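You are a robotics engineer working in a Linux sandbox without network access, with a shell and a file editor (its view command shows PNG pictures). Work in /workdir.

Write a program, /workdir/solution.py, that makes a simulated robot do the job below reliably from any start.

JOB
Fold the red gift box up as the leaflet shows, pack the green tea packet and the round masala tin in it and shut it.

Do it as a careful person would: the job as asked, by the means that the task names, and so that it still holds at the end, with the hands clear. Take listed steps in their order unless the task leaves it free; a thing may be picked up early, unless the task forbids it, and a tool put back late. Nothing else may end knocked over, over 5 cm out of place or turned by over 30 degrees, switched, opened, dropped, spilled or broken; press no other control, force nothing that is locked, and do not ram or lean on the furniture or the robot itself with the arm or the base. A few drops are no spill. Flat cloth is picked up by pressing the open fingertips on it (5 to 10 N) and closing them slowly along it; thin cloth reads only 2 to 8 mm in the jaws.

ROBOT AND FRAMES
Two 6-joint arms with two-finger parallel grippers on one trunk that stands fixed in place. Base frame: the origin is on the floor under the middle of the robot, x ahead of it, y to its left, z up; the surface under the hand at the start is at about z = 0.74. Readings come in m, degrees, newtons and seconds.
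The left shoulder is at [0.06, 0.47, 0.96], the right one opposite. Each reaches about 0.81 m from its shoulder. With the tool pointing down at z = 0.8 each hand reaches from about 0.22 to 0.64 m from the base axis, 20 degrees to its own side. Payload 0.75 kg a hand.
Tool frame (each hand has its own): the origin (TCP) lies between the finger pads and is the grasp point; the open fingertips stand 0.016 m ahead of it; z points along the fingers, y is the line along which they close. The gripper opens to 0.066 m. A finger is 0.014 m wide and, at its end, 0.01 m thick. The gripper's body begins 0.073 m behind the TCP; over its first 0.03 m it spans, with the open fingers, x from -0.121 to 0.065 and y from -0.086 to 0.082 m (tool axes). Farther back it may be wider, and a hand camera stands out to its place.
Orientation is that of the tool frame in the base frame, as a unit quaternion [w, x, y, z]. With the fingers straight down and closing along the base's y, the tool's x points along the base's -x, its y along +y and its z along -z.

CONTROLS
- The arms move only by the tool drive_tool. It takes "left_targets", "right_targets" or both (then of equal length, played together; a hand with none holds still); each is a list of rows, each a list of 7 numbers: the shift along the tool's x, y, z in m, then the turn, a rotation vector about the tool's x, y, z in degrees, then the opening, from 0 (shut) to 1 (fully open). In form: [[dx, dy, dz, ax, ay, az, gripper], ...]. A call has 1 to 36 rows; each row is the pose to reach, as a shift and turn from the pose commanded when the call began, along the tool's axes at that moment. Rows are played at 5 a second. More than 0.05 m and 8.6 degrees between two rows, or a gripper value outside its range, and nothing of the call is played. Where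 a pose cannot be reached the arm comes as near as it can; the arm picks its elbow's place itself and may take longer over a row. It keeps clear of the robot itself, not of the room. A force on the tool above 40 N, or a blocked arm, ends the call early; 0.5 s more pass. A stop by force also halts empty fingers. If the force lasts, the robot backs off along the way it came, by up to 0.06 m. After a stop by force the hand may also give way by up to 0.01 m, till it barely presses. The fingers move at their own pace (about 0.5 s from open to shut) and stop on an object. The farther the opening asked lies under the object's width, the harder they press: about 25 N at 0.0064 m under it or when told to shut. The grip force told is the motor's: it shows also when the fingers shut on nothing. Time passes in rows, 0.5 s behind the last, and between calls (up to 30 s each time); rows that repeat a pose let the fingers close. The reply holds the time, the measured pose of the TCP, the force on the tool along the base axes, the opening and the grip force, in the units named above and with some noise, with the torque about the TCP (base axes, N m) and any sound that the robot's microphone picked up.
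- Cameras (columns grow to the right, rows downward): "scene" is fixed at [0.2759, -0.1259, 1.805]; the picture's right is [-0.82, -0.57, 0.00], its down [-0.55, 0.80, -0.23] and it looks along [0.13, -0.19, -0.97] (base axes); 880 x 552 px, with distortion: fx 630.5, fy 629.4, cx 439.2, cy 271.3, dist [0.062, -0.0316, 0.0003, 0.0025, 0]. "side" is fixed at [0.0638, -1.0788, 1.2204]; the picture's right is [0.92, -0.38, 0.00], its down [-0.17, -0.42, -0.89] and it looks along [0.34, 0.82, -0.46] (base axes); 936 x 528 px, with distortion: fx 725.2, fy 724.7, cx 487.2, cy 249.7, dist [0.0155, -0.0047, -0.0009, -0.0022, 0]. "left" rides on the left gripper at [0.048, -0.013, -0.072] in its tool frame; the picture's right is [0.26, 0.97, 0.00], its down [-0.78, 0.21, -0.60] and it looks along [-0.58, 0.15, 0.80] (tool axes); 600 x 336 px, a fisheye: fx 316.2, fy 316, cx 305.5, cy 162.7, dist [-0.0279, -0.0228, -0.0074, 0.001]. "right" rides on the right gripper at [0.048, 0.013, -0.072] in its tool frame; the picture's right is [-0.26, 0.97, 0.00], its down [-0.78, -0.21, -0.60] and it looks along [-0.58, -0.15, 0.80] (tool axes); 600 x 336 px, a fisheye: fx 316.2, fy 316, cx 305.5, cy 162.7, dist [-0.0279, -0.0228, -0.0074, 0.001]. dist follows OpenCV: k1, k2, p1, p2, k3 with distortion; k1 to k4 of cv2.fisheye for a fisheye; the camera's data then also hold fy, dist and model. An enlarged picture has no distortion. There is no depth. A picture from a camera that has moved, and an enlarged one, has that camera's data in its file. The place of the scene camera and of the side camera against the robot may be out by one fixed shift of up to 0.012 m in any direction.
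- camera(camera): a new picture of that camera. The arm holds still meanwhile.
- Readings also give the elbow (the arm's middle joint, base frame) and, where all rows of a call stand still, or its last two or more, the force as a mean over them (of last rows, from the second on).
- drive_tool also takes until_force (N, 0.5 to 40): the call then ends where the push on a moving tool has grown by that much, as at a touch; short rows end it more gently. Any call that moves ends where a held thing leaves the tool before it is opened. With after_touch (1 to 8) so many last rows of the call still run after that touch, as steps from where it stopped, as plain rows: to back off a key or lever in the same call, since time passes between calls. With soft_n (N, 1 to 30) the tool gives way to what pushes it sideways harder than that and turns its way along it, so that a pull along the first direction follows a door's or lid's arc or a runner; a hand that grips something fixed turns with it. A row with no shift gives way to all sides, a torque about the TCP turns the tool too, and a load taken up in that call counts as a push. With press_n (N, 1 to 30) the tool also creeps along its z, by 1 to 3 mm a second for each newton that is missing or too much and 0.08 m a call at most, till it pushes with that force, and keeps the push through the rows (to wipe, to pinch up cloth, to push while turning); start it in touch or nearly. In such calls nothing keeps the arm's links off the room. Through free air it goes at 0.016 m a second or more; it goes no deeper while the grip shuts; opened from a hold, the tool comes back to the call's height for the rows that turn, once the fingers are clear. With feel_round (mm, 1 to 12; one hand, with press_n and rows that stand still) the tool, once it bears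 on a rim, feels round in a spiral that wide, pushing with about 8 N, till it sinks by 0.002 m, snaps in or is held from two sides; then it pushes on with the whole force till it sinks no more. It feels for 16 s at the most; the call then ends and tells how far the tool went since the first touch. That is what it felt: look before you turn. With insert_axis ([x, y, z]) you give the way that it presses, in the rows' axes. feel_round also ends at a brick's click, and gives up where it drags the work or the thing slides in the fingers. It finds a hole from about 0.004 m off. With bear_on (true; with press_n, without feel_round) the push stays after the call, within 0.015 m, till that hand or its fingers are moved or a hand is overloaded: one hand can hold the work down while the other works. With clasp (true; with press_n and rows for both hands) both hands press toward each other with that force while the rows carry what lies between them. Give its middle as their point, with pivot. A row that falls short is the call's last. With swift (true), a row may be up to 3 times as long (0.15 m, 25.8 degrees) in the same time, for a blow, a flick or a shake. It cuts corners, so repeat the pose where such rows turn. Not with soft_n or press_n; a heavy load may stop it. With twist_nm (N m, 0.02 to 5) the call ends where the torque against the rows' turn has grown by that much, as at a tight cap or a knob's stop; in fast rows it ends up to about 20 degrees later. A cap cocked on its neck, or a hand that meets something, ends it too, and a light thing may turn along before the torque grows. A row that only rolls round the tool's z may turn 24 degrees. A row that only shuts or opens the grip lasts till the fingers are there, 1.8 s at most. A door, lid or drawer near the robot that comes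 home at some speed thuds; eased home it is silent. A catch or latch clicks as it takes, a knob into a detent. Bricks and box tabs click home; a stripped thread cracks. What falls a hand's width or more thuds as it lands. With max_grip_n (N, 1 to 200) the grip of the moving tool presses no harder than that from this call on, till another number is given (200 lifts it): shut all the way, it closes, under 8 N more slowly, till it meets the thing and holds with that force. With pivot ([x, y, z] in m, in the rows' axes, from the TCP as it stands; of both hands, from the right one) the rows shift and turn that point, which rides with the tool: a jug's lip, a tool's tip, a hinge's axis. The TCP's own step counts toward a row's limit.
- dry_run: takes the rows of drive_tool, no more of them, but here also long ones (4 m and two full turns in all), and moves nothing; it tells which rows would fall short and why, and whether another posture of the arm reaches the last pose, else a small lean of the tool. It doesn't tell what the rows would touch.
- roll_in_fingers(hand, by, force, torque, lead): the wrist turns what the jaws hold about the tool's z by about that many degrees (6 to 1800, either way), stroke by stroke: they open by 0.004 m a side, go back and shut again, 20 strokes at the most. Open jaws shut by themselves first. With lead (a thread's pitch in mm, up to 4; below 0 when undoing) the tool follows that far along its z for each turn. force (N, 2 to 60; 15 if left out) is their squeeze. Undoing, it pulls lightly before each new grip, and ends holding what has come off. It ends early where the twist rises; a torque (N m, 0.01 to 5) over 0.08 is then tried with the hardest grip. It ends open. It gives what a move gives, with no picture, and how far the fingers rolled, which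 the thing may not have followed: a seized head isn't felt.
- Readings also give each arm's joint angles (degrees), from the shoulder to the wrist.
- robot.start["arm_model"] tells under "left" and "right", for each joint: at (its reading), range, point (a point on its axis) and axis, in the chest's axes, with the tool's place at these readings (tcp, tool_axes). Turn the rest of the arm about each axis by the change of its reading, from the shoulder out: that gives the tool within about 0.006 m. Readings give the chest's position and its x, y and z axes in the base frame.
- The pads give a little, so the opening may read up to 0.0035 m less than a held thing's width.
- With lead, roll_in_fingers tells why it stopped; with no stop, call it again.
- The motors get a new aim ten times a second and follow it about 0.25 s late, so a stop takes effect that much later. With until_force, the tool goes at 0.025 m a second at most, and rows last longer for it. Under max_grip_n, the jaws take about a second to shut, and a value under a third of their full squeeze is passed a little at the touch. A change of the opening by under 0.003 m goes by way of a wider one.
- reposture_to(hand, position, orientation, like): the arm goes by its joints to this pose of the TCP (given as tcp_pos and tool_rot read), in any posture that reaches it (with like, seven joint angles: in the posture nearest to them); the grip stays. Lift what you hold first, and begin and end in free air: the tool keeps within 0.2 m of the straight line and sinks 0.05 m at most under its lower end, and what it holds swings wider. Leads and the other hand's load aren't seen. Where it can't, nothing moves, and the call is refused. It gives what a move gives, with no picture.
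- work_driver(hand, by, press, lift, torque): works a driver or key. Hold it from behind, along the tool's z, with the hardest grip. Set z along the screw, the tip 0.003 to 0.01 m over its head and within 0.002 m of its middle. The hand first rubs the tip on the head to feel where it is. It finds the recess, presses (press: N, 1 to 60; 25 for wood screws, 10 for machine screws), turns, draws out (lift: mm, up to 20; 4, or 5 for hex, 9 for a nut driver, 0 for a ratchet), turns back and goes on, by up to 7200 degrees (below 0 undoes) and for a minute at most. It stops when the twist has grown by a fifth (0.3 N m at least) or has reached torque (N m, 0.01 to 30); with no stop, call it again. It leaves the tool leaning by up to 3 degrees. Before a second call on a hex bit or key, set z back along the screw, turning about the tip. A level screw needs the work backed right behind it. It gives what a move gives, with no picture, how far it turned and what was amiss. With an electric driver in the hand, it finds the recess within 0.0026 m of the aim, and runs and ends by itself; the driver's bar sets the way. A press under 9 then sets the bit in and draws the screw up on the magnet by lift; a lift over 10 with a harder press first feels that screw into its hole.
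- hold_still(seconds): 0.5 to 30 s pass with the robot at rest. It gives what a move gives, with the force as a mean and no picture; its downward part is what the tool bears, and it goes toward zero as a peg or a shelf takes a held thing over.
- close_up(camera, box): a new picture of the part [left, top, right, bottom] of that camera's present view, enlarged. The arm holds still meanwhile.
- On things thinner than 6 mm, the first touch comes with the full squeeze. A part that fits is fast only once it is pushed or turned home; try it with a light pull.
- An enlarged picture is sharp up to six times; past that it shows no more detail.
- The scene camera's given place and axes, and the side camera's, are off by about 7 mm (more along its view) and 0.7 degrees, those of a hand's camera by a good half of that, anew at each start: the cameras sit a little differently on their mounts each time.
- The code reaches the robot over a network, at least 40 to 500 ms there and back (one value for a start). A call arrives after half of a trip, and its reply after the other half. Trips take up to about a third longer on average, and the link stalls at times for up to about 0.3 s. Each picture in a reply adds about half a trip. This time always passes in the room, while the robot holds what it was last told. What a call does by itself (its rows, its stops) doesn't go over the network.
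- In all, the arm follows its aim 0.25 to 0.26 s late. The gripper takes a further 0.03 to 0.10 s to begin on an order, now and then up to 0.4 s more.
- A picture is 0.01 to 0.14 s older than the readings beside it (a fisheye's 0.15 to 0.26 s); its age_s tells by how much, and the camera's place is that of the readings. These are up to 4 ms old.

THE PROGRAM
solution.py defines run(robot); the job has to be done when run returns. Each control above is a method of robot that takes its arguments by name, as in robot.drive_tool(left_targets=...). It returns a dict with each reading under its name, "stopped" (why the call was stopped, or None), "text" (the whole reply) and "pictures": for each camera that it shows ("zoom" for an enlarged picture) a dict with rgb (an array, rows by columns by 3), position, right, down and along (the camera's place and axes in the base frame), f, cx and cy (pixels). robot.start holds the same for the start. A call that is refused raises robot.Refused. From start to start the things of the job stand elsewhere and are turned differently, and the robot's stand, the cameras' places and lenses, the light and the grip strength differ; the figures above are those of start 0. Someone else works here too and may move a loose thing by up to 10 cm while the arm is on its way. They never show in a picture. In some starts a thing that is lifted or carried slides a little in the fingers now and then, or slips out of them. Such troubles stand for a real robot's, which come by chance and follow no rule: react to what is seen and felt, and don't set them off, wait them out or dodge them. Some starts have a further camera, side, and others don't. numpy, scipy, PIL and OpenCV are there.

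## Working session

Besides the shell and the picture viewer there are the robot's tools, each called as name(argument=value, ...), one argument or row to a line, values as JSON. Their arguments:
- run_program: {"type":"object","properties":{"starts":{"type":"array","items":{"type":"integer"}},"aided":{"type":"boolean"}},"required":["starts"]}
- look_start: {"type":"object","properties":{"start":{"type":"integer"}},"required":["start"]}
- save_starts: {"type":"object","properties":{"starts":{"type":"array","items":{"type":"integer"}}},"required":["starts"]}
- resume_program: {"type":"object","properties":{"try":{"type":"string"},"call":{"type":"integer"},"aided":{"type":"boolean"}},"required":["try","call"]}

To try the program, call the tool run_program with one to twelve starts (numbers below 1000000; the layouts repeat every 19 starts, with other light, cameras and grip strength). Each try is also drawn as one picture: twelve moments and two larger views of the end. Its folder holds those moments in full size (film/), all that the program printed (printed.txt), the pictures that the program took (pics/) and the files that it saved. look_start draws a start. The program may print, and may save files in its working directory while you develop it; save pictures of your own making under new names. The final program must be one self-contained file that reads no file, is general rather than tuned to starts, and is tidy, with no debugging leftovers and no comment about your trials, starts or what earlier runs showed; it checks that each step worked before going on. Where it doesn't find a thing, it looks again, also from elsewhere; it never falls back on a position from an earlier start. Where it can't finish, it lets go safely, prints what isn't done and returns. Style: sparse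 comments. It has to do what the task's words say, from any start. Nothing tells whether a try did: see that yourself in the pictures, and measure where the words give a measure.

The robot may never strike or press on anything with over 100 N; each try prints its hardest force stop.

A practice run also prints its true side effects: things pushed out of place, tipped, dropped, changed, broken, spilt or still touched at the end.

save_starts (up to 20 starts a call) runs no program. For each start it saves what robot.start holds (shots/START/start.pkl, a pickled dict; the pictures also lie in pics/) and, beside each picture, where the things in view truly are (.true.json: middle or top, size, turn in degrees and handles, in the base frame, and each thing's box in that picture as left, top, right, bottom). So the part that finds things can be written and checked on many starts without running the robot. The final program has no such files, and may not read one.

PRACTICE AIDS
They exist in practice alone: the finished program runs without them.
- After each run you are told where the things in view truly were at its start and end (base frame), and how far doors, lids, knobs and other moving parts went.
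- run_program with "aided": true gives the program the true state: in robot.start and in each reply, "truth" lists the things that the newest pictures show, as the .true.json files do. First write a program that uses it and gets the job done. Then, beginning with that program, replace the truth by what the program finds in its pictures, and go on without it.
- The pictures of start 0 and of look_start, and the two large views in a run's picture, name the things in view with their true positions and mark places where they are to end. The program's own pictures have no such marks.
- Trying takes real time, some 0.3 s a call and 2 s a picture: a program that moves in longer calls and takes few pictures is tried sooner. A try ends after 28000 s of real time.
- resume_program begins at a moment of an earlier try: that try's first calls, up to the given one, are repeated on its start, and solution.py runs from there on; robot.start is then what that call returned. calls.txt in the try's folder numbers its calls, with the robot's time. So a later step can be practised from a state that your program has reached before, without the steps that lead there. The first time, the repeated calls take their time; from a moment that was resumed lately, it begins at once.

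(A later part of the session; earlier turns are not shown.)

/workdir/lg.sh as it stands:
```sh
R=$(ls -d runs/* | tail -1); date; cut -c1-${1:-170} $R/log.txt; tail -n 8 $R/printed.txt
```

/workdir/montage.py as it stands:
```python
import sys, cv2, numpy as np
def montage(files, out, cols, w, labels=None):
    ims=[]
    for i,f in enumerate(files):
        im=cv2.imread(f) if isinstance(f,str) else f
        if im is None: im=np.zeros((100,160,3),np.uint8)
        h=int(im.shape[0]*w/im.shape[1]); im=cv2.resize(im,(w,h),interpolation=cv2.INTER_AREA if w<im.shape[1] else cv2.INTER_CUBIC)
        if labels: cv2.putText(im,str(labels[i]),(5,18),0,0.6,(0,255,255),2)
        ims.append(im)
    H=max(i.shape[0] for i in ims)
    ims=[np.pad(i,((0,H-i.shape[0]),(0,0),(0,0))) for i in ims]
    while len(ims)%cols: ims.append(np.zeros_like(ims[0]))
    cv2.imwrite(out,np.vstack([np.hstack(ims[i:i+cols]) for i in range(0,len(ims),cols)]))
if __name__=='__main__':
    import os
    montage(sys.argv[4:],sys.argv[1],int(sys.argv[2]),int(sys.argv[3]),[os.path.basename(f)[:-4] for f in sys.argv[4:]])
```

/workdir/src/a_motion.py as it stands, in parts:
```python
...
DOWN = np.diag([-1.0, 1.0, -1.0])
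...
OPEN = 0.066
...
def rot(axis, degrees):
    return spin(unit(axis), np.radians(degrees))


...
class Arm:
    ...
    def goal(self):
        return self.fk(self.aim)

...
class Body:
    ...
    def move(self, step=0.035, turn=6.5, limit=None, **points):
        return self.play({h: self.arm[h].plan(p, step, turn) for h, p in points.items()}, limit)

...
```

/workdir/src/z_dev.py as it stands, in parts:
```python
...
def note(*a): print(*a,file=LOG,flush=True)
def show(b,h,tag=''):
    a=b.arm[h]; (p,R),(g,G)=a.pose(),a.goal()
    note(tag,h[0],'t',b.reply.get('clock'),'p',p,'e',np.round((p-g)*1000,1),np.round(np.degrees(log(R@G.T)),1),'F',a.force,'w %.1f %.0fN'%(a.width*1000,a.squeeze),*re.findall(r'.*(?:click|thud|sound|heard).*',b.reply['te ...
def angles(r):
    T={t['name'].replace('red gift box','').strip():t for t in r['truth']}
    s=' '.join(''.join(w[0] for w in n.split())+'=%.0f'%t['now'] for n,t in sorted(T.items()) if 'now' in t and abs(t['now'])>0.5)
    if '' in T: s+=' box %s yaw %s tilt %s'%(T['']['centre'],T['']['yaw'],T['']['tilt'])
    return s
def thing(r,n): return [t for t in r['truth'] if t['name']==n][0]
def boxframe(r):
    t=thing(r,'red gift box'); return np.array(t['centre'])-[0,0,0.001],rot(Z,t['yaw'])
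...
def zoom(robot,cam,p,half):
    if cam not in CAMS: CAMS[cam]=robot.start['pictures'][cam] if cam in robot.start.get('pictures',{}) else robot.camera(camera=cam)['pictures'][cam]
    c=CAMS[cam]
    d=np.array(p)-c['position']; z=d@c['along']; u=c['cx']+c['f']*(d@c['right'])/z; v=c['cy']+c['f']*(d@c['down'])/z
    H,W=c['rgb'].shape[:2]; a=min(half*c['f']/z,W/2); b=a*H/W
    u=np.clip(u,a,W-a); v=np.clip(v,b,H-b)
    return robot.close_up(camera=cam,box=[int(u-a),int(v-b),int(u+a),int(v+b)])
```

```bash
cd /workdir; sh lg.sh; R=$(ls -d runs/* | tail -1); python3 montage.py v/a.png 4 400 $(ls $R/pics/0*zoom.png | head -12)
```

```text
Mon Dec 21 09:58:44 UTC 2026
 r t 5.8 p [ 0.3041 -0.1779  0.7487] e [ 1.7 -0.9  1.7] [ 0.1 -0.3 -0.3] F [ 2.2  1.7 15.1] w 65.9 0N
down  box [0.384, -0.132, 0.747] yaw -90.0 tilt 0
 r t 7.6 p [ 0.3001 -0.1779  0.7482] e [-0.9 -0.9  1.9] [-0.   0.1 -0.1] F [ 0.8  0.9 13.8] w 56.7 0N
closed  box [0.384, -0.132, 0.747] yaw -90.0 tilt 0
 r t 9.2 p [ 0.2986 -0.1774  0.7482] e [-2.4 -0.4  0.9] [-0.4  0.5 -0. ] F [-7.3 -7.2 19.7] w 52.9 5N
lean -1 fw=1 box [0.384, -0.132, 0.747] yaw -90.0 tilt 0
 r t 10.8 p [ 0.2987 -0.1774  0.7491] e [-2.3 -0.4  0.8] [-0.6  0.2  0.1] F [-8.  -7.9 20.3] w 52.9 5N
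lean 0.5 fw=2 box [0.384, -0.132, 0.747] yaw -90.0 tilt 0
 r t 12.4 p [ 0.2986 -0.1775  0.7499] e [-2.4 -0.5  0.5] [-0.2  0.3  0.2] F [-7.2 -7.4 20.1] w 52.6 4N
lean 2 fw=4 box [0.384, -0.132, 0.747] yaw -90.0 tilt 0
 r t 14.5 p [ 0.3049 -0.1769  0.7513] e [ 3.7  0.1 -0.7] [ 0.1 -0.3  0.2] F [-0.7 -2.9 11.5] w 35.0 0N
lean 6  box [0.381, -0.131, 0.747] yaw -90.0 tilt 0
away  box [0.381, -0.132, 0.747] yaw -90.0 tilt 0
 r t 19.9 p [ 0.3006 -0.1767  0.7485] e [1.1 0.3 1.5] [-0.  -0.2 -0.1] F [ 1.2  0.5 15.4] w 65.5 0N
down  box [0.381, -0.132, 0.747] yaw -90.0 tilt 0
 r t 21.7 p [ 0.2969 -0.1766  0.7483] e [-1.1  0.4  2. ] [ 0.2 -0.3  0.1] F [ 2.8  3.2 10.2] w 56.4 0N
closed  box [0.381, -0.132, 0.747] yaw -90.0 tilt 0
 r t 23.5 p [ 0.2988 -0.176   0.756 ] e [ 3.1  1.  -1. ] [ 0.4 -1.   0.7] F [-3.  -3.  13.5] w 49.3 0N
fast fw=1 box [0.381, -0.132, 0.747] yaw -90.0 tilt 0
away fw=1 box [0.383, -0.133, 0.747] yaw -90.0 tilt 0
```

View /workdir/v/a.png

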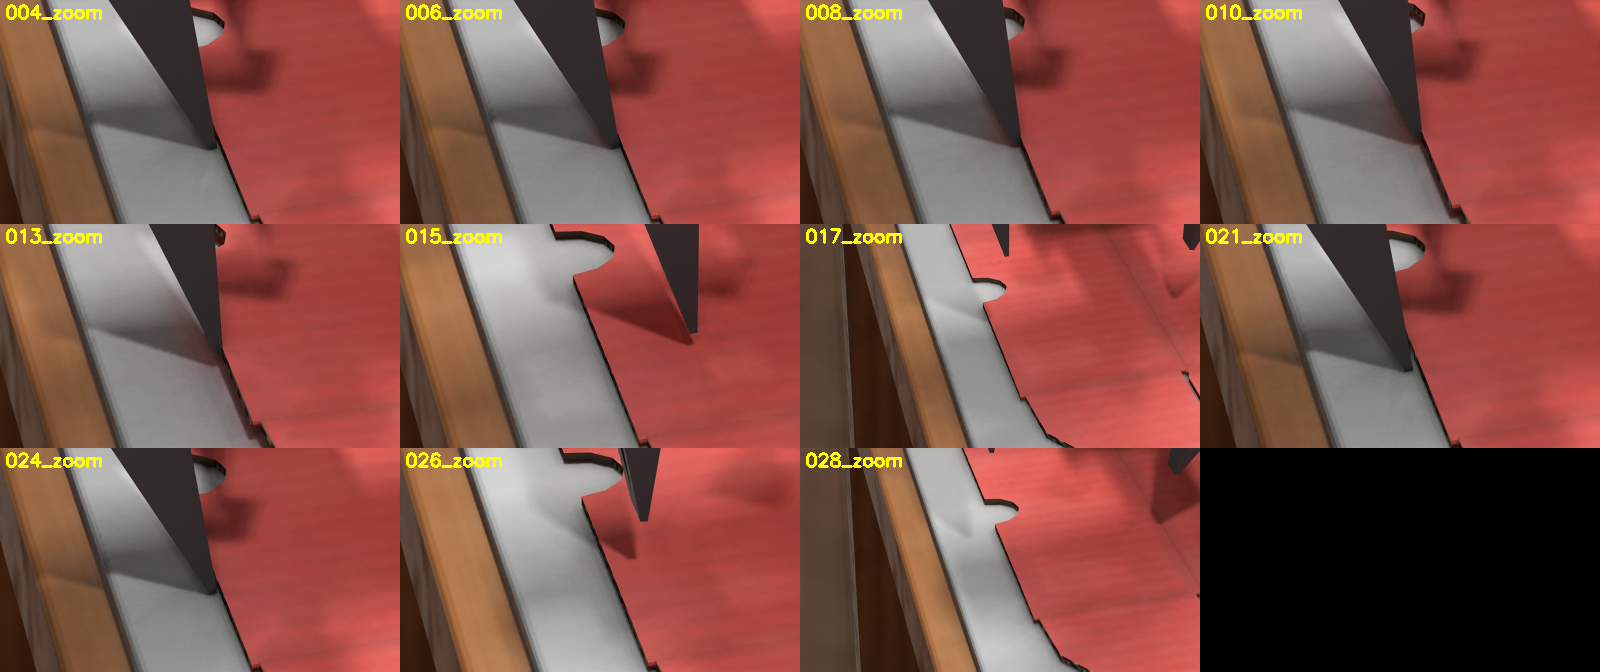

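```bash
cd /workdir && ls && cat src/a_motion.py && cat src/z_dev.py && cat e5.py && cat mk.sh lg.sh
```

```text
an1.py
an2.py
an3.py
e1.py
e2.py
e3.py
e4.py
e5.py
fits.pkl
kin.py
lg.sh
lib0.py
log.txt
mk.sh
montage.py
pics
rect.py
runs
shots
solution.py
src
start0
v
vis.py
import re

import cv2
import numpy as np
from scipy.ndimage import map_coordinates
from scipy.optimize import least_squares
from scipy.spatial.transform import Rotation as Rot

X, Y, Z = np.eye(3)
DOWN = np.diag([-1.0, 1.0, -1.0])
HANDS = ("left", "right")
JOINTS = [0, 1, 3, 4, 5, 6]
TIP = 0.016
OPEN = 0.066
STIFF = np.array([50.0, 280.0, 240.0, 30.0, 40.0, 12.0])
PLAY = np.radians([0.28, 0.55, 0.5, 0.15, 0.2, 0.33])


class Trouble(Exception):
    pass


def unit(v):
    v = np.asarray(v, float)
    return v / np.linalg.norm(v)


def spin(axis, angle):
    x, y, z = axis
    K = np.array([[0, -z, y], [z, 0, -x], [-y, x, 0]])
    return np.eye(3) + np.sin(angle) * K + (1 - np.cos(angle)) * K @ K


def rot(axis, degrees):
    return spin(unit(axis), np.radians(degrees))


def exp(v):
    n = np.linalg.norm(v)
    return spin(np.asarray(v) / n, n) if n > 1e-12 else np.eye(3)


def log(R):
    v = np.array([R[2, 1] - R[1, 2], R[0, 2] - R[2, 0], R[1, 0] - R[0, 1]]) / 2
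    s, c = np.linalg.norm(v), (np.trace(R) - 1) / 2
    if c < -0.9:
        return Rot.from_matrix(R).as_rotvec()
    return v * (np.arctan2(s, c) / s) if s > 1e-12 else v


def frame(z, y):
    z = unit(z)
    y = unit(np.asarray(y, float) - z * (np.asarray(y, float) @ z))
    return np.c_[np.cross(y, z), y, z]


class Arm:
    """Kinematics of one arm. Poses are those of the point between the fingertips."""

    def __init__(self, start, hand):
        m = start["arm_model"][hand]
        C, o = np.array(start["chest axes"]).T, np.array(start["chest position"])
        self.hand = hand
        self.q0 = np.radians(m["at"])[JOINTS]
        self.limits = np.radians(m["range"])[JOINTS] + np.radians([1.0, -1.0])
        self.points = np.array(m["point"])[JOINTS] @ C.T + o
        self.axes = np.array([unit(C @ a) for a in np.array(m["axis"])[JOINTS]])
        self.R0 = Rot.from_matrix(C @ np.array(m["tool_axes"]).T).as_matrix()
        self.p0 = C @ np.array(m["tcp"]) + o + TIP * self.R0[:, 2]
        self.offset = np.zeros(6)
        self.bias = np.zeros(6)
        self.read(start)
        self.sync()
        self.grip = self.width

    def links(self, q):
        R, t, P, A = np.eye(3), np.zeros(3), [], []
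        for point, axis, angle in zip(self.points, self.axes, q - self.q0):
            P.append(R @ point + t)
            A.append(R @ axis)
            S = spin(axis, angle)
            t = t + R @ (point - S @ point)
            R = R @ S
        return R @ self.p0 + t, R @ self.R0, np.array(P), np.array(A)

    def fk(self, q):
        return self.links(q)[:2]

    def ik(self, p, R, q):
        for _ in range(40):
            a, A, P, axes = self.links(q)
            e = np.r_[p - a, 0.2 * log(R @ A.T)]
            miss = np.linalg.norm(e)
            if miss < 2e-5:
                break
            J = np.c_[np.cross(axes, a - P), 0.2 * axes].T
            d = np.linalg.solve(J.T @ J + 1e-5 * np.eye(6), J.T @ e)
            q = np.clip(q + d * min(1, 0.4 / (np.abs(d).max() + 1e-12)), *self.limits.T)
        return q, miss

    def read(self, reply):
        h = self.hand
        w, x, y, z = reply[h + "_tool_rot"]
        R = Rot.from_quat([x, y, z, w]).as_matrix()
        self.told = (np.array(reply[h + "_tcp_pos"]) + TIP * R[:, 2], R)
        q = np.radians(reply[h + "_joint angles"])[JOINTS]
        fine, miss = self.ik(*self.told, q)
        self.q = fine if miss < 1e-3 and np.abs(fine - q).max() < 0.02 else q
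        self.width = reply[h + "_grip_width"]
        self.squeeze = reply[h + "_grip_force"]
        self.force = np.array(reply[h + "_ft_force"])

    def sync(self, cmd=None):
        self.cmd = cmd or self.told
        self.aim = self.q + self.offset
        self.way = np.zeros(6)
        self.push = np.zeros(3)

    def pose(self):
        return self.fk(self.q + self.offset)

    def goal(self):
        return self.fk(self.aim)

    def plan(self, points, step, turn):
        """Joint rows along straight lines through (place, orientation, opening, push) points."""
        (p0, R0), g0, f0, q, rows = self.goal(), self.grip, self.push, self.aim, []
        for point in points:
            p, R, g, f = (*point, None, None, None)[:4]
            f = f0 if f is None else np.asarray(f, float)
            p = p0 if p is None else np.asarray(p, float)
            R = R0 if R is None else R
            g = g0 if g is None else g
            r = log(R0.T @ R)
            n = int(np.ceil(max(np.linalg.norm(p - p0) / step, np.degrees(np.linalg.norm(r)) / turn, 1) - 1e-3))
            for t in np.arange(1, n + 1) / n:
                q, miss = self.ik(p0 + (p - p0) * t, R0 @ exp(r * t), q)
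                if miss > 0.002:
                    raise Trouble("the %s hand can't reach %s" % (self.hand, np.round(p0 + (p - p0) * t, 3)))
                rows.append((q, g0 + (g - g0) * t, f0 + (f - f0) * t))
            p0, R0, g0, f0 = p, R, g, f
        return rows

    def lead(self, q):
        """The command that brings the joints to q against their friction."""
        self.way = np.clip(self.way + (q - self.aim) / np.radians(0.04), -1, 1)
        self.aim = q
        p, _, P, axes = self.links(q)
        give = np.cross(axes, p - P) @ self.push / STIFF
        return self.fk(q - self.offset + self.bias + PLAY * self.way + give)


class Body:
    def __init__(self, robot):
        self.robot = robot
        self.arm = {h: Arm(robot.start, h) for h in HANDS}
        self.reply = robot.start

    def move(self, step=0.035, turn=6.5, limit=None, **points):
        return self.play({h: self.arm[h].plan(p, step, turn) for h, p in points.items()}, limit)

    def play(self, rows, limit=None):
        n, i = max(map(len, rows.values())), 0
        while i < n:
            args, last = {h + "_targets": [] for h in rows}, {}
            base = {h: self.arm[h].cmd for h in rows}
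            for _ in range(min(36, n - i)):
                wide = False
                for h in rows:
                    arm, (p0, R0) = self.arm[h], base[h]
                    q, arm.grip, arm.push = rows[h][min(i, len(rows[h]) - 1)]
                    p, R = arm.cmd = arm.lead(q)
                    shift = R0.T @ (p - TIP * R[:, 2] - p0 + TIP * R0[:, 2])
                    angle = np.degrees(log(R0.T @ R))
                    wide |= np.linalg.norm(angle) > 150
                    args[h + "_targets"].append([*map(float, shift), *map(float, angle), float(np.clip(arm.grip / OPEN, 0, 1))])
                i += 1
                if wide:
                    break
            if limit:
                args["max_grip_n"] = limit
            self.take(self.robot.drive_tool(**args))
            text = self.reply["text"]
            short = [h for h in rows if h + " hand out of reach" in text]
            if self.reply["stopped"] or short:
                note("  HALT", self.reply["stopped"], re.findall(r".* out of reach.*", text))
                for h in rows if self.reply["stopped"] else short:
                    self.arm[h].sync()
                return False
        return True

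    def take(self, reply):
        self.reply = reply
        for arm in self.arm.values():
            arm.read(reply)

    def settle(self, *hands, tol=0.0008, tries=3):
        """Work the last millimetres off; only for hands that are in free air."""
        for _ in range(tries):
            rows = {}
            for h in hands:
                arm = self.arm[h]
                (p, R), (a, A) = arm.pose(), arm.goal()
                if np.linalg.norm(p - a) < tol and np.linalg.norm(log(R @ A.T)) < tol / 0.15:
                    continue
                e = arm.aim - arm.q - arm.offset
                big = np.abs(e) > np.radians(0.03)
                onward = big & (e * arm.way > 0) & (np.abs(arm.way) > 0.9)
                arm.bias = np.clip(arm.bias + np.where(onward, e, 0), -0.03, 0.03)
                arm.way = np.where(big, np.sign(e), arm.way)
                rows[h] = [(arm.aim, arm.grip, arm.push)]
            if not rows:
                break
            self.play(rows)
import time, pickle
np.set_printoptions(precision=4,suppress=True,linewidth=200)
LOG=open('log.txt','a')
def note(*a): print(*a,file=LOG,flush=True)
def show(b,h,tag=''):
    a=b.arm[h]; (p,R),(g,G)=a.pose(),a.goal()
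    note(tag,h[0],'t',b.reply.get('clock'),'p',p,'e',np.round((p-g)*1000,1),np.round(np.degrees(log(R@G.T)),1),'F',a.force,'w %.1f %.0fN'%(a.width*1000,a.squeeze),*re.findall(r'.*(?:click|thud|sound|heard).*',b.reply['text']))
def angles(r):
    T={t['name'].replace('red gift box','').strip():t for t in r['truth']}
    s=' '.join(''.join(w[0] for w in n.split())+'=%.0f'%t['now'] for n,t in sorted(T.items()) if 'now' in t and abs(t['now'])>0.5)
    if '' in T: s+=' box %s yaw %s tilt %s'%(T['']['centre'],T['']['yaw'],T['']['tilt'])
    return s
def thing(r,n): return [t for t in r['truth'] if t['name']==n][0]
def boxframe(r):
    t=thing(r,'red gift box'); return np.array(t['centre'])-[0,0,0.001],rot(Z,t['yaw'])
CAMS={}
def zoom(robot,cam,p,half):
    if cam not in CAMS: CAMS[cam]=robot.start['pictures'][cam] if cam in robot.start.get('pictures',{}) else robot.camera(camera=cam)['pictures'][cam]
    c=CAMS[cam]
    d=np.array(p)-c['position']; z=d@c['along']; u=c['cx']+c['f']*(d@c['right'])/z; v=c['cy']+c['f']*(d@c['down'])/z
    H,W=c['rgb'].shape[:2]; a=min(half*c['f']/z,W/2); b=a*H/W
    u=np.clip(u,a,W-a); v=np.clip(v,b,H-b)
    return robot.close_up(camera=cam,box=[int(u-a),int(v-b),int(u+a),int(v+b)])
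def run(robot):
    b=Body(robot); c,B=boxframe(robot.start); a=b.arm['right']
    a.offset=np.radians([-0.1,-0.4,0.2,1.2,-0.7,-2.3])
    W=lambda x,y,z: c+B@np.array([x,y+2.5,z])/1000
    def look(tag,s=0.04):
        r=zoom(robot,'side',W(45,-110,10),s); note(tag,angles(r)); return r
    O=np.zeros(3)
    for mode in (0,1):
        R=rot(Y,-2.5)@rot(Z,90)@DOWN
        b.move(right=[(W(45,-84,50),R,OPEN,O),(W(45,-84,20),R,OPEN)],step=0.02,limit=200)
        b.move(right=[(W(45,-84,1),R,OPEN),(None,None,None,-6*Z)],step=0.004); show(b,'right'); look('down')
        def lean(ang,w,N):
            S=rot(Y,ang); piv=W(45,-114+w+10,2)
            return (piv+S@B@np.array([0,-w/2-10,0])/1000,S@rot(Z,90)@DOWN,w/1000,-N*Z)
        b.move(right=[lean(-2.5,63,6),lean(-2.5,60,6),lean(-2.5,57,8),lean(-2.5,57,14)]); show(b,'right'); look('closed')
        if mode==0:
            for x in (-1,0.5,2,6):
                b.move(right=[lean(x,57,14)[:2]+(0,-14*Z)]*3,limit=6); show(b,'right'); r=look('lean %s'%x)
        else:
            b.move(right=[lean(-1,55,14),lean(3,53,14),lean(9,51,14),lean(15,50,14)]); show(b,'right'); r=look('fast')
        if thing(r,'red gift box front wall')['now']>3: break
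        b.move(right=[(a.goal()[0]+0.03*Z,None,OPEN,O)],step=0.01)
        c,B=boxframe(look('away',.07))
    else: return
    g=a.grip
    for ang in (20,35,50):
        b.move(right=[lean(ang,52,10)[:2]+(g,)]); show(b,'right'); r=look('lean %d'%ang,.08)
    b.move(right=[(None,None,OPEN)]); look('open',.08)
    b.move(right=[(a.goal()[0]+0.06*Z,None,None,O)],step=0.01); look('away',.08)
cat src/[a-y]_*.py src/z_dev.py $1 > solution.py
R=$(ls -d runs/* | tail -1); date; cut -c1-${1:-170} $R/log.txt; tail -n 8 $R/printed.txt
```

```bash
cd /workdir && cat vis.py && ls start0/pics runs runs/011_start16
```

```text
import numpy as np, cv2
from scipy.spatial.transform import Rotation as Rot
from scipy.ndimage import map_coordinates
HALF=[(0,-103.5),(5,-105),(8.7,-108.5),(10,-113.5),(83.3,-113.5),(83.3,-112),(111,-110.5),(135.2,-96),(135.2,-62),(132,-58),(100,-58),None,(100,-56),(143.9,-56),(143.9,-53.5),(205.3,-50.5),(205.3,-42),None,(205.3,-20),(205.3,20),None,(205.3,42),
 (205.3,50.5),(143.9,53.5),(143.9,56),(100,56),None,(100,58),(132,58),(135.2,62),(135.2,96),(111,110.5),(86,112),None,(86,117),(95,121.5),(102,127),(116.7,143.5),(127.5,162),(127.5,200.5),(79,219),None,(73.5,226),(73.5,255),(72,263),(67.5,270),(60,274.3),(52,275.5),(0,275.5)]
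def outline(step=3,half=None):
    half=half or HALF; P=[];N=[]
    for a,b in zip(half,half[1:]):
        if a is None or b is None: continue
        a=np.array(a,float); b=np.array(b,float); L=np.linalg.norm(b-a)
        if L<4 or (56<=abs(a[1])<=58 and a[1]==b[1] and max(a[0],b[0])>99 and min(a[0],b[0])<=100): continue
        n=max(1,int(L/step))
        for t in (np.arange(n)+.5)/n: P.append(a+(b-a)*t); N.append([(b-a)[1]/L,-(b-a)[0]/L])
    P=np.array(P);N=np.array(N); P=np.r_[P,P*[-1,1]]; N=np.r_[N,N*[-1,1]]
    return np.c_[P,np.zeros(len(P))]/1000,np.c_[N,np.zeros(len(P))]
def cam_pose(c): return np.array(c['position'],float),Rot.from_matrix(np.c_[c['right'],c['down'],c['along']]).as_matrix()
def project(c,Q):
    x,y,z=Q[...,0],Q[...,1],Q[...,2]; m=c.get('model'); d=c.get('dist')
    if m=='fisheye':
        r=np.hypot(x,y)+1e-12; t=np.minimum(np.arctan2(r,z),1.25); t2=t*t
        k=t*(1+t2*(d[0]+t2*(d[1]+t2*(d[2]+t2*d[3]))))/r*np.where(t<1.25,1,9); a,b=x*k,y*k
    else:
        z=np.maximum(z,1e-3); a,b=x/z,y/z
        if d is not None:
            r=np.minimum(a*a+b*b,1.2); k=1+r*(d[0]+r*(d[1]+r*d[4])); a,b=a*k+2*d[2]*a*b+d[3]*(r+2*a*a),b*k+d[2]*(r+2*b*b)+2*d[3]*a*b
    return np.stack([c['cx']+c['f']*a,c['cy']+c.get('fy',c['f'])*b],-1)
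def redness(rgb):
    f=cv2.GaussianBlur(rgb.astype(np.float32),(0,0),0.7)
    return (f[...,0]-f[...,1])/(f[...,0]+15),f
def fit_flat(c,P,N,pose=None,ranges=(45,30,20,12,7,4,3,3),dbg=None):
    """P,N: outline in base frame. returns camera pose"""
    p,R=pose or cam_pose(c); red,f=redness(c['rgb']); H,W=red.shape
    val=f.max(-1); rg=f[...,0]-f[...,1]
    isred=((red>0.36)&(np.abs(f[...,1]-f[...,2])<0.14*f[...,0])&(val>45)).astype(np.float32)
    grey=((red<0.2)&(val>0.3*np.percentile(val,90))).astype(np.float32)
    for rng in ranges:
        def uv(d): return project(c,(P-p-d[:3])@(Rot.from_rotvec(d[3:]).as_matrix()@R))
        u=uv(np.zeros(6)); n=project(c,(P+N*0.001-p)@R)-u; t=project(c,(P+np.cross([0,0,1],N)*0.001-p)@R)-u
        m=np.c_[t[:,1],-t[:,0]]; m/=np.linalg.norm(m,axis=1)[:,None]+1e-9; sc=(m*n).sum(1); m*=np.sign(sc)[:,None]; sc=np.abs(sc)
        s=np.arange(-rng,rng+.1,.5); G=u[:,None]+m[:,None]*s[None,:,None]
        S=lambda im,o: map_coordinates(im,[G[...,1]+m[:,1:]*o,G[...,0]+m[:,:1]*o],order=1,cval=0)
        out=(2+3*sc)[:,None]
        sc_=(S(rg,-.8)-S(rg,.8))*S(isred,-2.5)*S(isred,-4)*S(grey,out)*S(grey,out+2)
        sc_=sc_*np.exp(-.5*(s/(rng*.8))**2)
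        k=sc_.argmax(1); ok=(sc_.max(1)>6)&(k>0)&(k<len(s)-1); e=s[k]
        J=np.stack([((uv(np.eye(6)[i]*1e-4)-u)*m).sum(1)/1e-4 for i in range(6)],1)
        d=np.zeros(6); pr=np.diag([1/0.02**2]*3+[1/0.15**2]*3)
        for it in range(8):
            r=e-J@d; w=ok/(1+(r/max(rng*.25,.6))**2)**2*(4/max(rng,4))**2
            A=J.T@(J*w[:,None])+pr; d=np.linalg.solve(A,J.T@(w*e))
        p=p+d[:3]; R=Rot.from_rotvec(d[3:]).as_matrix()@R
    r=e-J@d; good=ok&(np.abs(r)<1.5)
    if dbg is not None:
        im=cv2.resize(c['rgb'][...,::-1],None,fx=2,fy=2)
        for q,g in zip(project(c,(P-p)@R),good):
            if abs(q).max()<2000: cv2.circle(im,tuple((q*2+.5).astype(int)),1,(0,255,0) if g else (255,0,0),-1)
        dbg.append(im)
    return p,R,dict(n=good.sum(),rms=np.sqrt(np.mean(r[good]**2)) if good.any() else 9,cov=np.linalg.inv(A),res=np.where(good,r/sc,np.nan))
runs:
002_start4
003_start14
004_start16
005_start16
006_start16
006_start2
007_start16
008_start16
009_start16
010_start16
011_start16

runs/011_start16:
calls.txt
film
film.png
log.txt
pics
printed.txt
solution.py

start0/pics:
000_left.json
000_left.png
000_right.json
000_right.png
000_scene.json
000_scene.png
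000_side.json
000_side.png
```

View /workdir/start0/pics/000_scene.png

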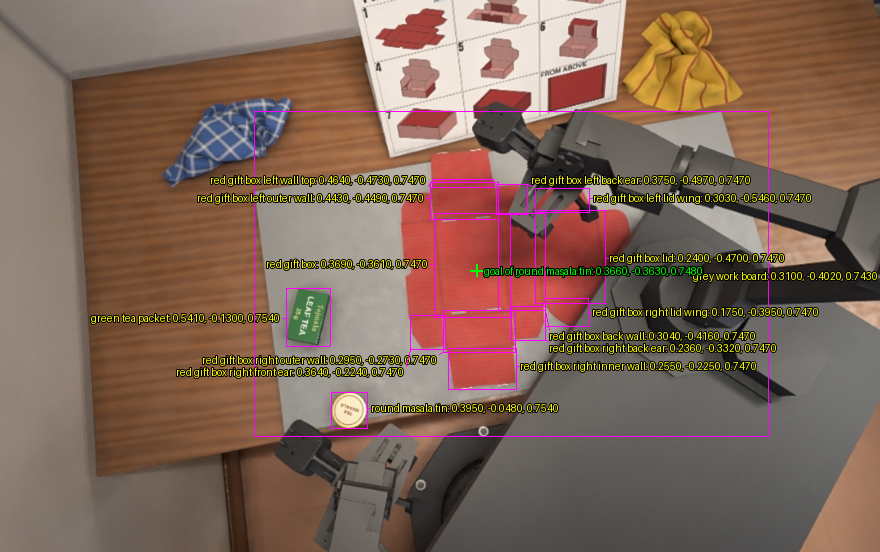

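View /workdir/runs/011_start16/film.png

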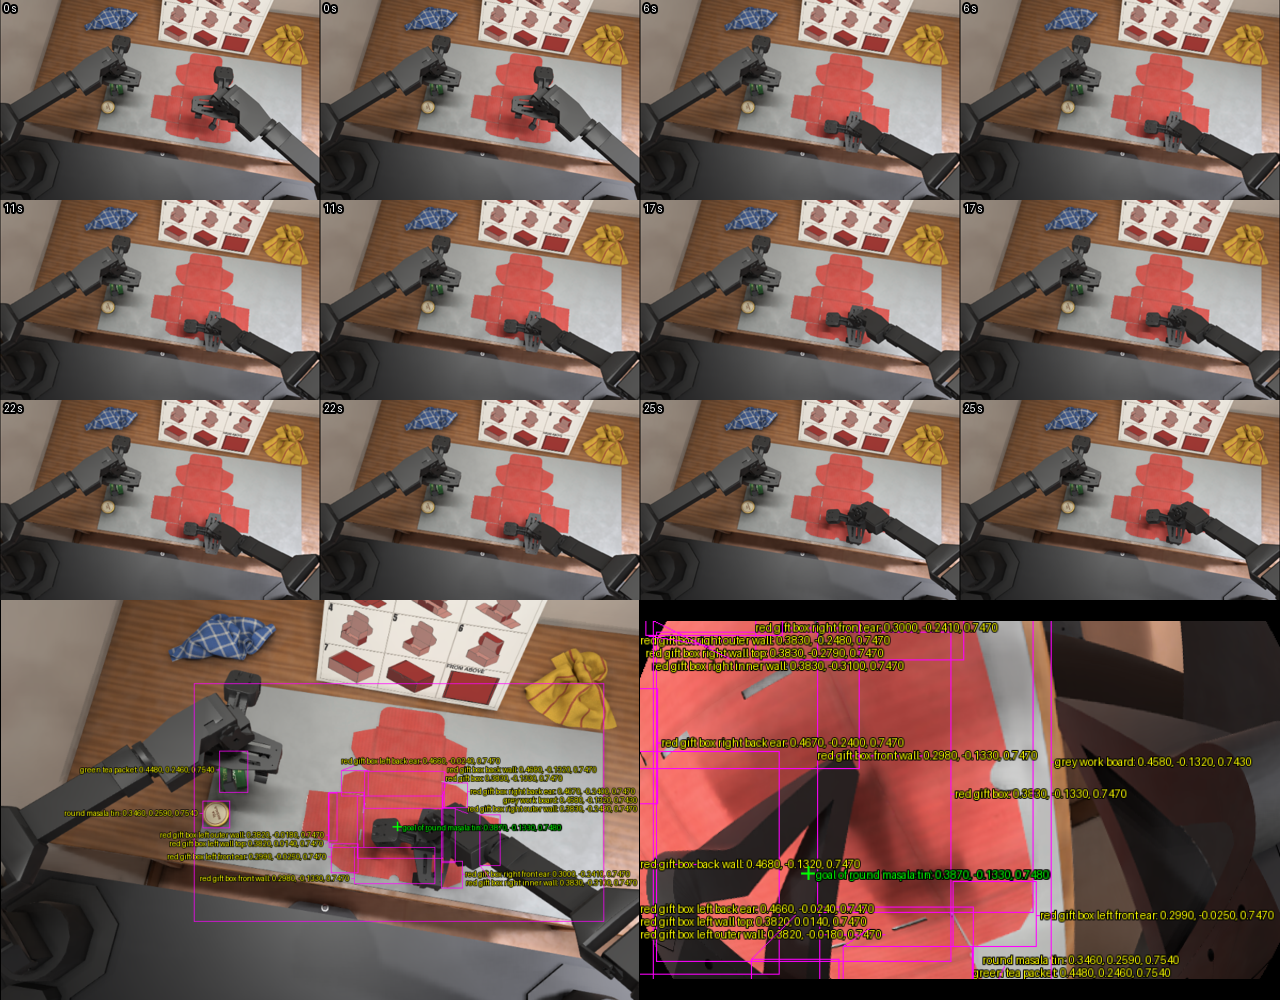

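```bash
cd /workdir && cat runs/011_start16/log.txt; ls runs/011_start16/pics; cat shots/16/pics/000_scene.true.json | head -c 5000
```

```text
 r t 5.8 p [ 0.3041 -0.1779  0.7487] e [ 1.7 -0.9  1.7] [ 0.1 -0.3 -0.3] F [ 2.2  1.7 15.1] w 65.9 0N
down  box [0.384, -0.132, 0.747] yaw -90.0 tilt 0
 r t 7.6 p [ 0.3001 -0.1779  0.7482] e [-0.9 -0.9  1.9] [-0.   0.1 -0.1] F [ 0.8  0.9 13.8] w 56.7 0N
closed  box [0.384, -0.132, 0.747] yaw -90.0 tilt 0
 r t 9.2 p [ 0.2986 -0.1774  0.7482] e [-2.4 -0.4  0.9] [-0.4  0.5 -0. ] F [-7.3 -7.2 19.7] w 52.9 5N
lean -1 fw=1 box [0.384, -0.132, 0.747] yaw -90.0 tilt 0
 r t 10.8 p [ 0.2987 -0.1774  0.7491] e [-2.3 -0.4  0.8] [-0.6  0.2  0.1] F [-8.  -7.9 20.3] w 52.9 5N
lean 0.5 fw=2 box [0.384, -0.132, 0.747] yaw -90.0 tilt 0
 r t 12.4 p [ 0.2986 -0.1775  0.7499] e [-2.4 -0.5  0.5] [-0.2  0.3  0.2] F [-7.2 -7.4 20.1] w 52.6 4N
lean 2 fw=4 box [0.384, -0.132, 0.747] yaw -90.0 tilt 0
 r t 14.5 p [ 0.3049 -0.1769  0.7513] e [ 3.7  0.1 -0.7] [ 0.1 -0.3  0.2] F [-0.7 -2.9 11.5] w 35.0 0N
lean 6  box [0.381, -0.131, 0.747] yaw -90.0 tilt 0
away  box [0.381, -0.132, 0.747] yaw -90.0 tilt 0
 r t 19.9 p [ 0.3006 -0.1767  0.7485] e [1.1 0.3 1.5] [-0.  -0.2 -0.1] F [ 1.2  0.5 15.4] w 65.5 0N
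down  box [0.381, -0.132, 0.747] yaw -90.0 tilt 0
 r t 21.7 p [ 0.2969 -0.1766  0.7483] e [-1.1  0.4  2. ] [ 0.2 -0.3  0.1] F [ 2.8  3.2 10.2] w 56.4 0N
closed  box [0.381, -0.132, 0.747] yaw -90.0 tilt 0
 r t 23.5 p [ 0.2988 -0.176   0.756 ] e [ 3.1  1.  -1. ] [ 0.4 -1.   0.7] F [-3.  -3.  13.5] w 49.3 0N
fast fw=1 box [0.381, -0.132, 0.747] yaw -90.0 tilt 0
away fw=1 box [0.383, -0.133, 0.747] yaw -90.0 tilt 0
000_left.json
000_left.png
000_right.json
000_right.png
000_scene.json
000_scene.png
000_side.json
000_side.png
004_zoom.json
004_zoom.png
006_zoom.json
006_zoom.png
008_zoom.json
008_zoom.png
010_zoom.json
010_zoom.png
013_zoom.json
013_zoom.png
015_zoom.json
015_zoom.png
017_zoom.json
017_zoom.png
021_zoom.json
021_zoom.png
024_zoom.json
024_zoom.png
026_zoom.json
026_zoom.png
028_zoom.json
028_zoom.png
{"time_s": 0.0, "things": [{"name": "red gift box", "centre": [0.384, -0.132, 0.747], "size": [0.171, 0.112, 0.002], "yaw": -90.0, "tilt": 0, "foot_top_z": [0.746, 0.748], "box": [490, 270, 605, 357]}, {"name": "green tea packet", "centre": [0.448, 0.246, 0.754], "size": [0.085, 0.052, 0.017], "yaw": 20.0, "tilt": 0, "foot_top_z": [0.746, 0.763], "box": [301, 208, 340, 265]}, {"name": "red gift box inside", "top": [0.388, -0.132, 0.748], "size": [0.132, 0.086], "yaw": -90.0}, {"name": "round masala tin", "centre": [0.346, 0.259, 0.754], "size": [0.056, 0.056, 0.017], "yaw": 31.0, "tilt": 0, "foot_top_z": [0.746, 0.763], "box": [278, 278, 316, 315]}, {"name": "red gift box front wall", "centre": [0.299, -0.132, 0.747], "moves": "turns", "axis": [0.0, 1.0, 0.0], "pivot": [0.328, -0.132, 0.747], "now": 0.0, "shut_open": [90.0, 0.0], "box": [486, 339, 602, 395]}, {"name": "red gift box right front ear", "centre": [0.301, -0.24, 0.747], "handles": [[0.305, -0.259, 0.747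]], "moves": "turns", "axis": [-1.0, 0.0, 0.0], "pivot": [0.299, -0.215, 0.747], "now": -0.0, "shut_open": [90.0, 0.0], "box": [597, 358, 636, 396]}, {"name": "red gift box left front ear", "centre": [0.301, -0.024, 0.747], "handles": [[0.304, -0.005, 0.747]], "moves": "turns", "axis": [1.0, 0.0, 0.0], "pivot": [0.298, -0.049, 0.747], "now": -0.0, "shut_open": [90.0, 0.0], "box": [455, 336, 492, 376]}, {"name": "red gift box left inner wall", "centre": [0.384, 0.045, 0.747], "handles": [[0.384, 0.066, 0.747]], "moves": "turns", "axis": [1.0, 0.0, 0.0], "pivot": [0.384, 0.017, 0.747], "now": -0.0, "shut_open": [90.0, 0.0], "box": [414, 262, 460, 332]}, {"name": "red gift box right outer wall", "centre": [0.384, -0.247, 0.747], "moves": "turns", "axis": [-1.0, 0.0, 0.0], "pivot": [0.384, -0.218, 0.747], "now": 0.0, "shut_open": [90.0, 0.0], "box": [602, 328, 643, 364]}, {"name": "red gift box left outer wall", "centre": [0.384, -0.017, 0.747], "moves": "turns", "axis": [1.0, 0.0, 0.0], "pivot": [0.384, -0.046, 0.747], "now": 0.0, "shut_open": [90.0, 0.0], "box": [452, 263, 500, 339]}, {"name": "grey work board", "centre": [0.457, -0.132, 0.743], "size": [0.84, 0.42, 0.006], "yaw": -90.0, "tilt": 0, "foot_top_z": [0.74, 0.746], "box": [266, 116, 831, 445]}, {"name": "red gift box back wall", "centre": [0.469, -0.132, 0.747], "moves": "turns", "axis": [0.0, -1.0, 0.0], "pivot": [0.44, -0.132, 0.747], "now": -0.0, "shut_open": [90.0, 0.0], "box": [501, 235, 597, 280]}, {"name": "red gift box left wall top", "centre": [0.384, 0.014, 0.747], "moves": "turns", "axis": [1.0, 0.0, 0.0], "pivot": [0.384, 0.012, 0.747], "now": -0.0, "shut_open": [90.0, 0.0], "box": [450, 265, 463, 332]}, {"name": "red gift box right wall top", "centre": [0.384, -0.278, 0.747], "moves": "turns", "axis":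 [-1.0, 0.0, 0.0], "pivot": [0.384, -0.276, 0.747], "now": -0.0, "shut_open": [90.0, 0.0], "box": [641, 340, 646, 362]}, {"name": "red gift box right back ear", "centre": [0.467, -0.24, 0.747], "handles": [[0.464, -0.259, 0.747]], "moves": "turns", "axis": [-1.0, 0.0, 0.0], "pivot": [0.47, -0.215, 0.747], "now": 0.0, "shut_open": [90.0, 0.0]}, {"name": "red gift box left back ear", "centre": [0.467, -0.024, 0.747], "handles": [[0.463, -0.005, 0.747]], "moves": "turns", "axis": [1.0, 0.0, 0.0], "pivot": [0.469, -0.049, 0.747], "now": 0.0, "shut_open": [90.0, 0.0], "box": [469, 235, 506, 269]}]}
```

```bash
cd /workdir && cat > e6.py <<'EOF'
def run(robot):
    b=Body(robot); c,B=boxframe(robot.start); a=b.arm['right']
    a.offset=np.radians([-0.1,-0.4,0.2,1.2,-0.7,-2.3])
    W=lambda x,y,z: c+B@np.array([x,y+2.5,z])/1000
    def look(tag,s=0.04):
        r=zoom(robot,'side',W(45,-100,10),s); note(tag,angles(r)); return r
    def sh(tag): show(b,'right',tag); note('    T',b.reply['right_wrist_torque'],angles(b.reply))
    O=np.zeros(3)
    for N,P in ((18,10),(24,14)):
        R=rot(Y,-2.0)@rot(Z,90)@DOWN
        b.move(right=[(W(45,-82,50),R,OPEN,O),(W(45,-82,20),R,OPEN)],step=0.02,limit=200)
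        b.move(right=[(W(45,-82,1),R,OPEN),(None,None,None,-6*Z),(None,None,None,-N*Z),(None,None,None,-N*Z)],step=0.004); sh('down'); look('down')
        def lean(ang,w,N):
            S=rot(Y,ang); piv=W(45,-115+w+10,2)
            return (piv+S@B@np.array([0,-w/2-10,0])/1000,S@rot(Z,90)@DOWN,0,-N*Z)
        b.move(right=[lean(-2,64,N)]*6,limit=P); sh('closed'); look('closed')
        w=a.width*1000+1
        for x in (1,4,8,14):
            b.move(right=[lean(x,w,N)],turn=3); sh('lean %s'%x)
        r=look('lean')
        if thing(r,'red gift box front wall')['now']>8: break
        b.move(right=[(a.goal()[0]+0.03*Z,None,OPEN,O)],step=0.01)
        c,B=boxframe(look('away',.07))
    else: return
    for ang in (25,35,45):
        b.move(right=[lean(ang,w,N)]); sh('lean %d'%ang); r=look('lean %d'%ang,.08)
    b.move(right=[(None,None,OPEN)]*3); look('open',.08)
    b.move(right=[(a.goal()[0]+0.06*Z,None,None,O)],step=0.01); look('away',.08)
EOF
sh mk.sh e6.py
```

```text
(no output)
```

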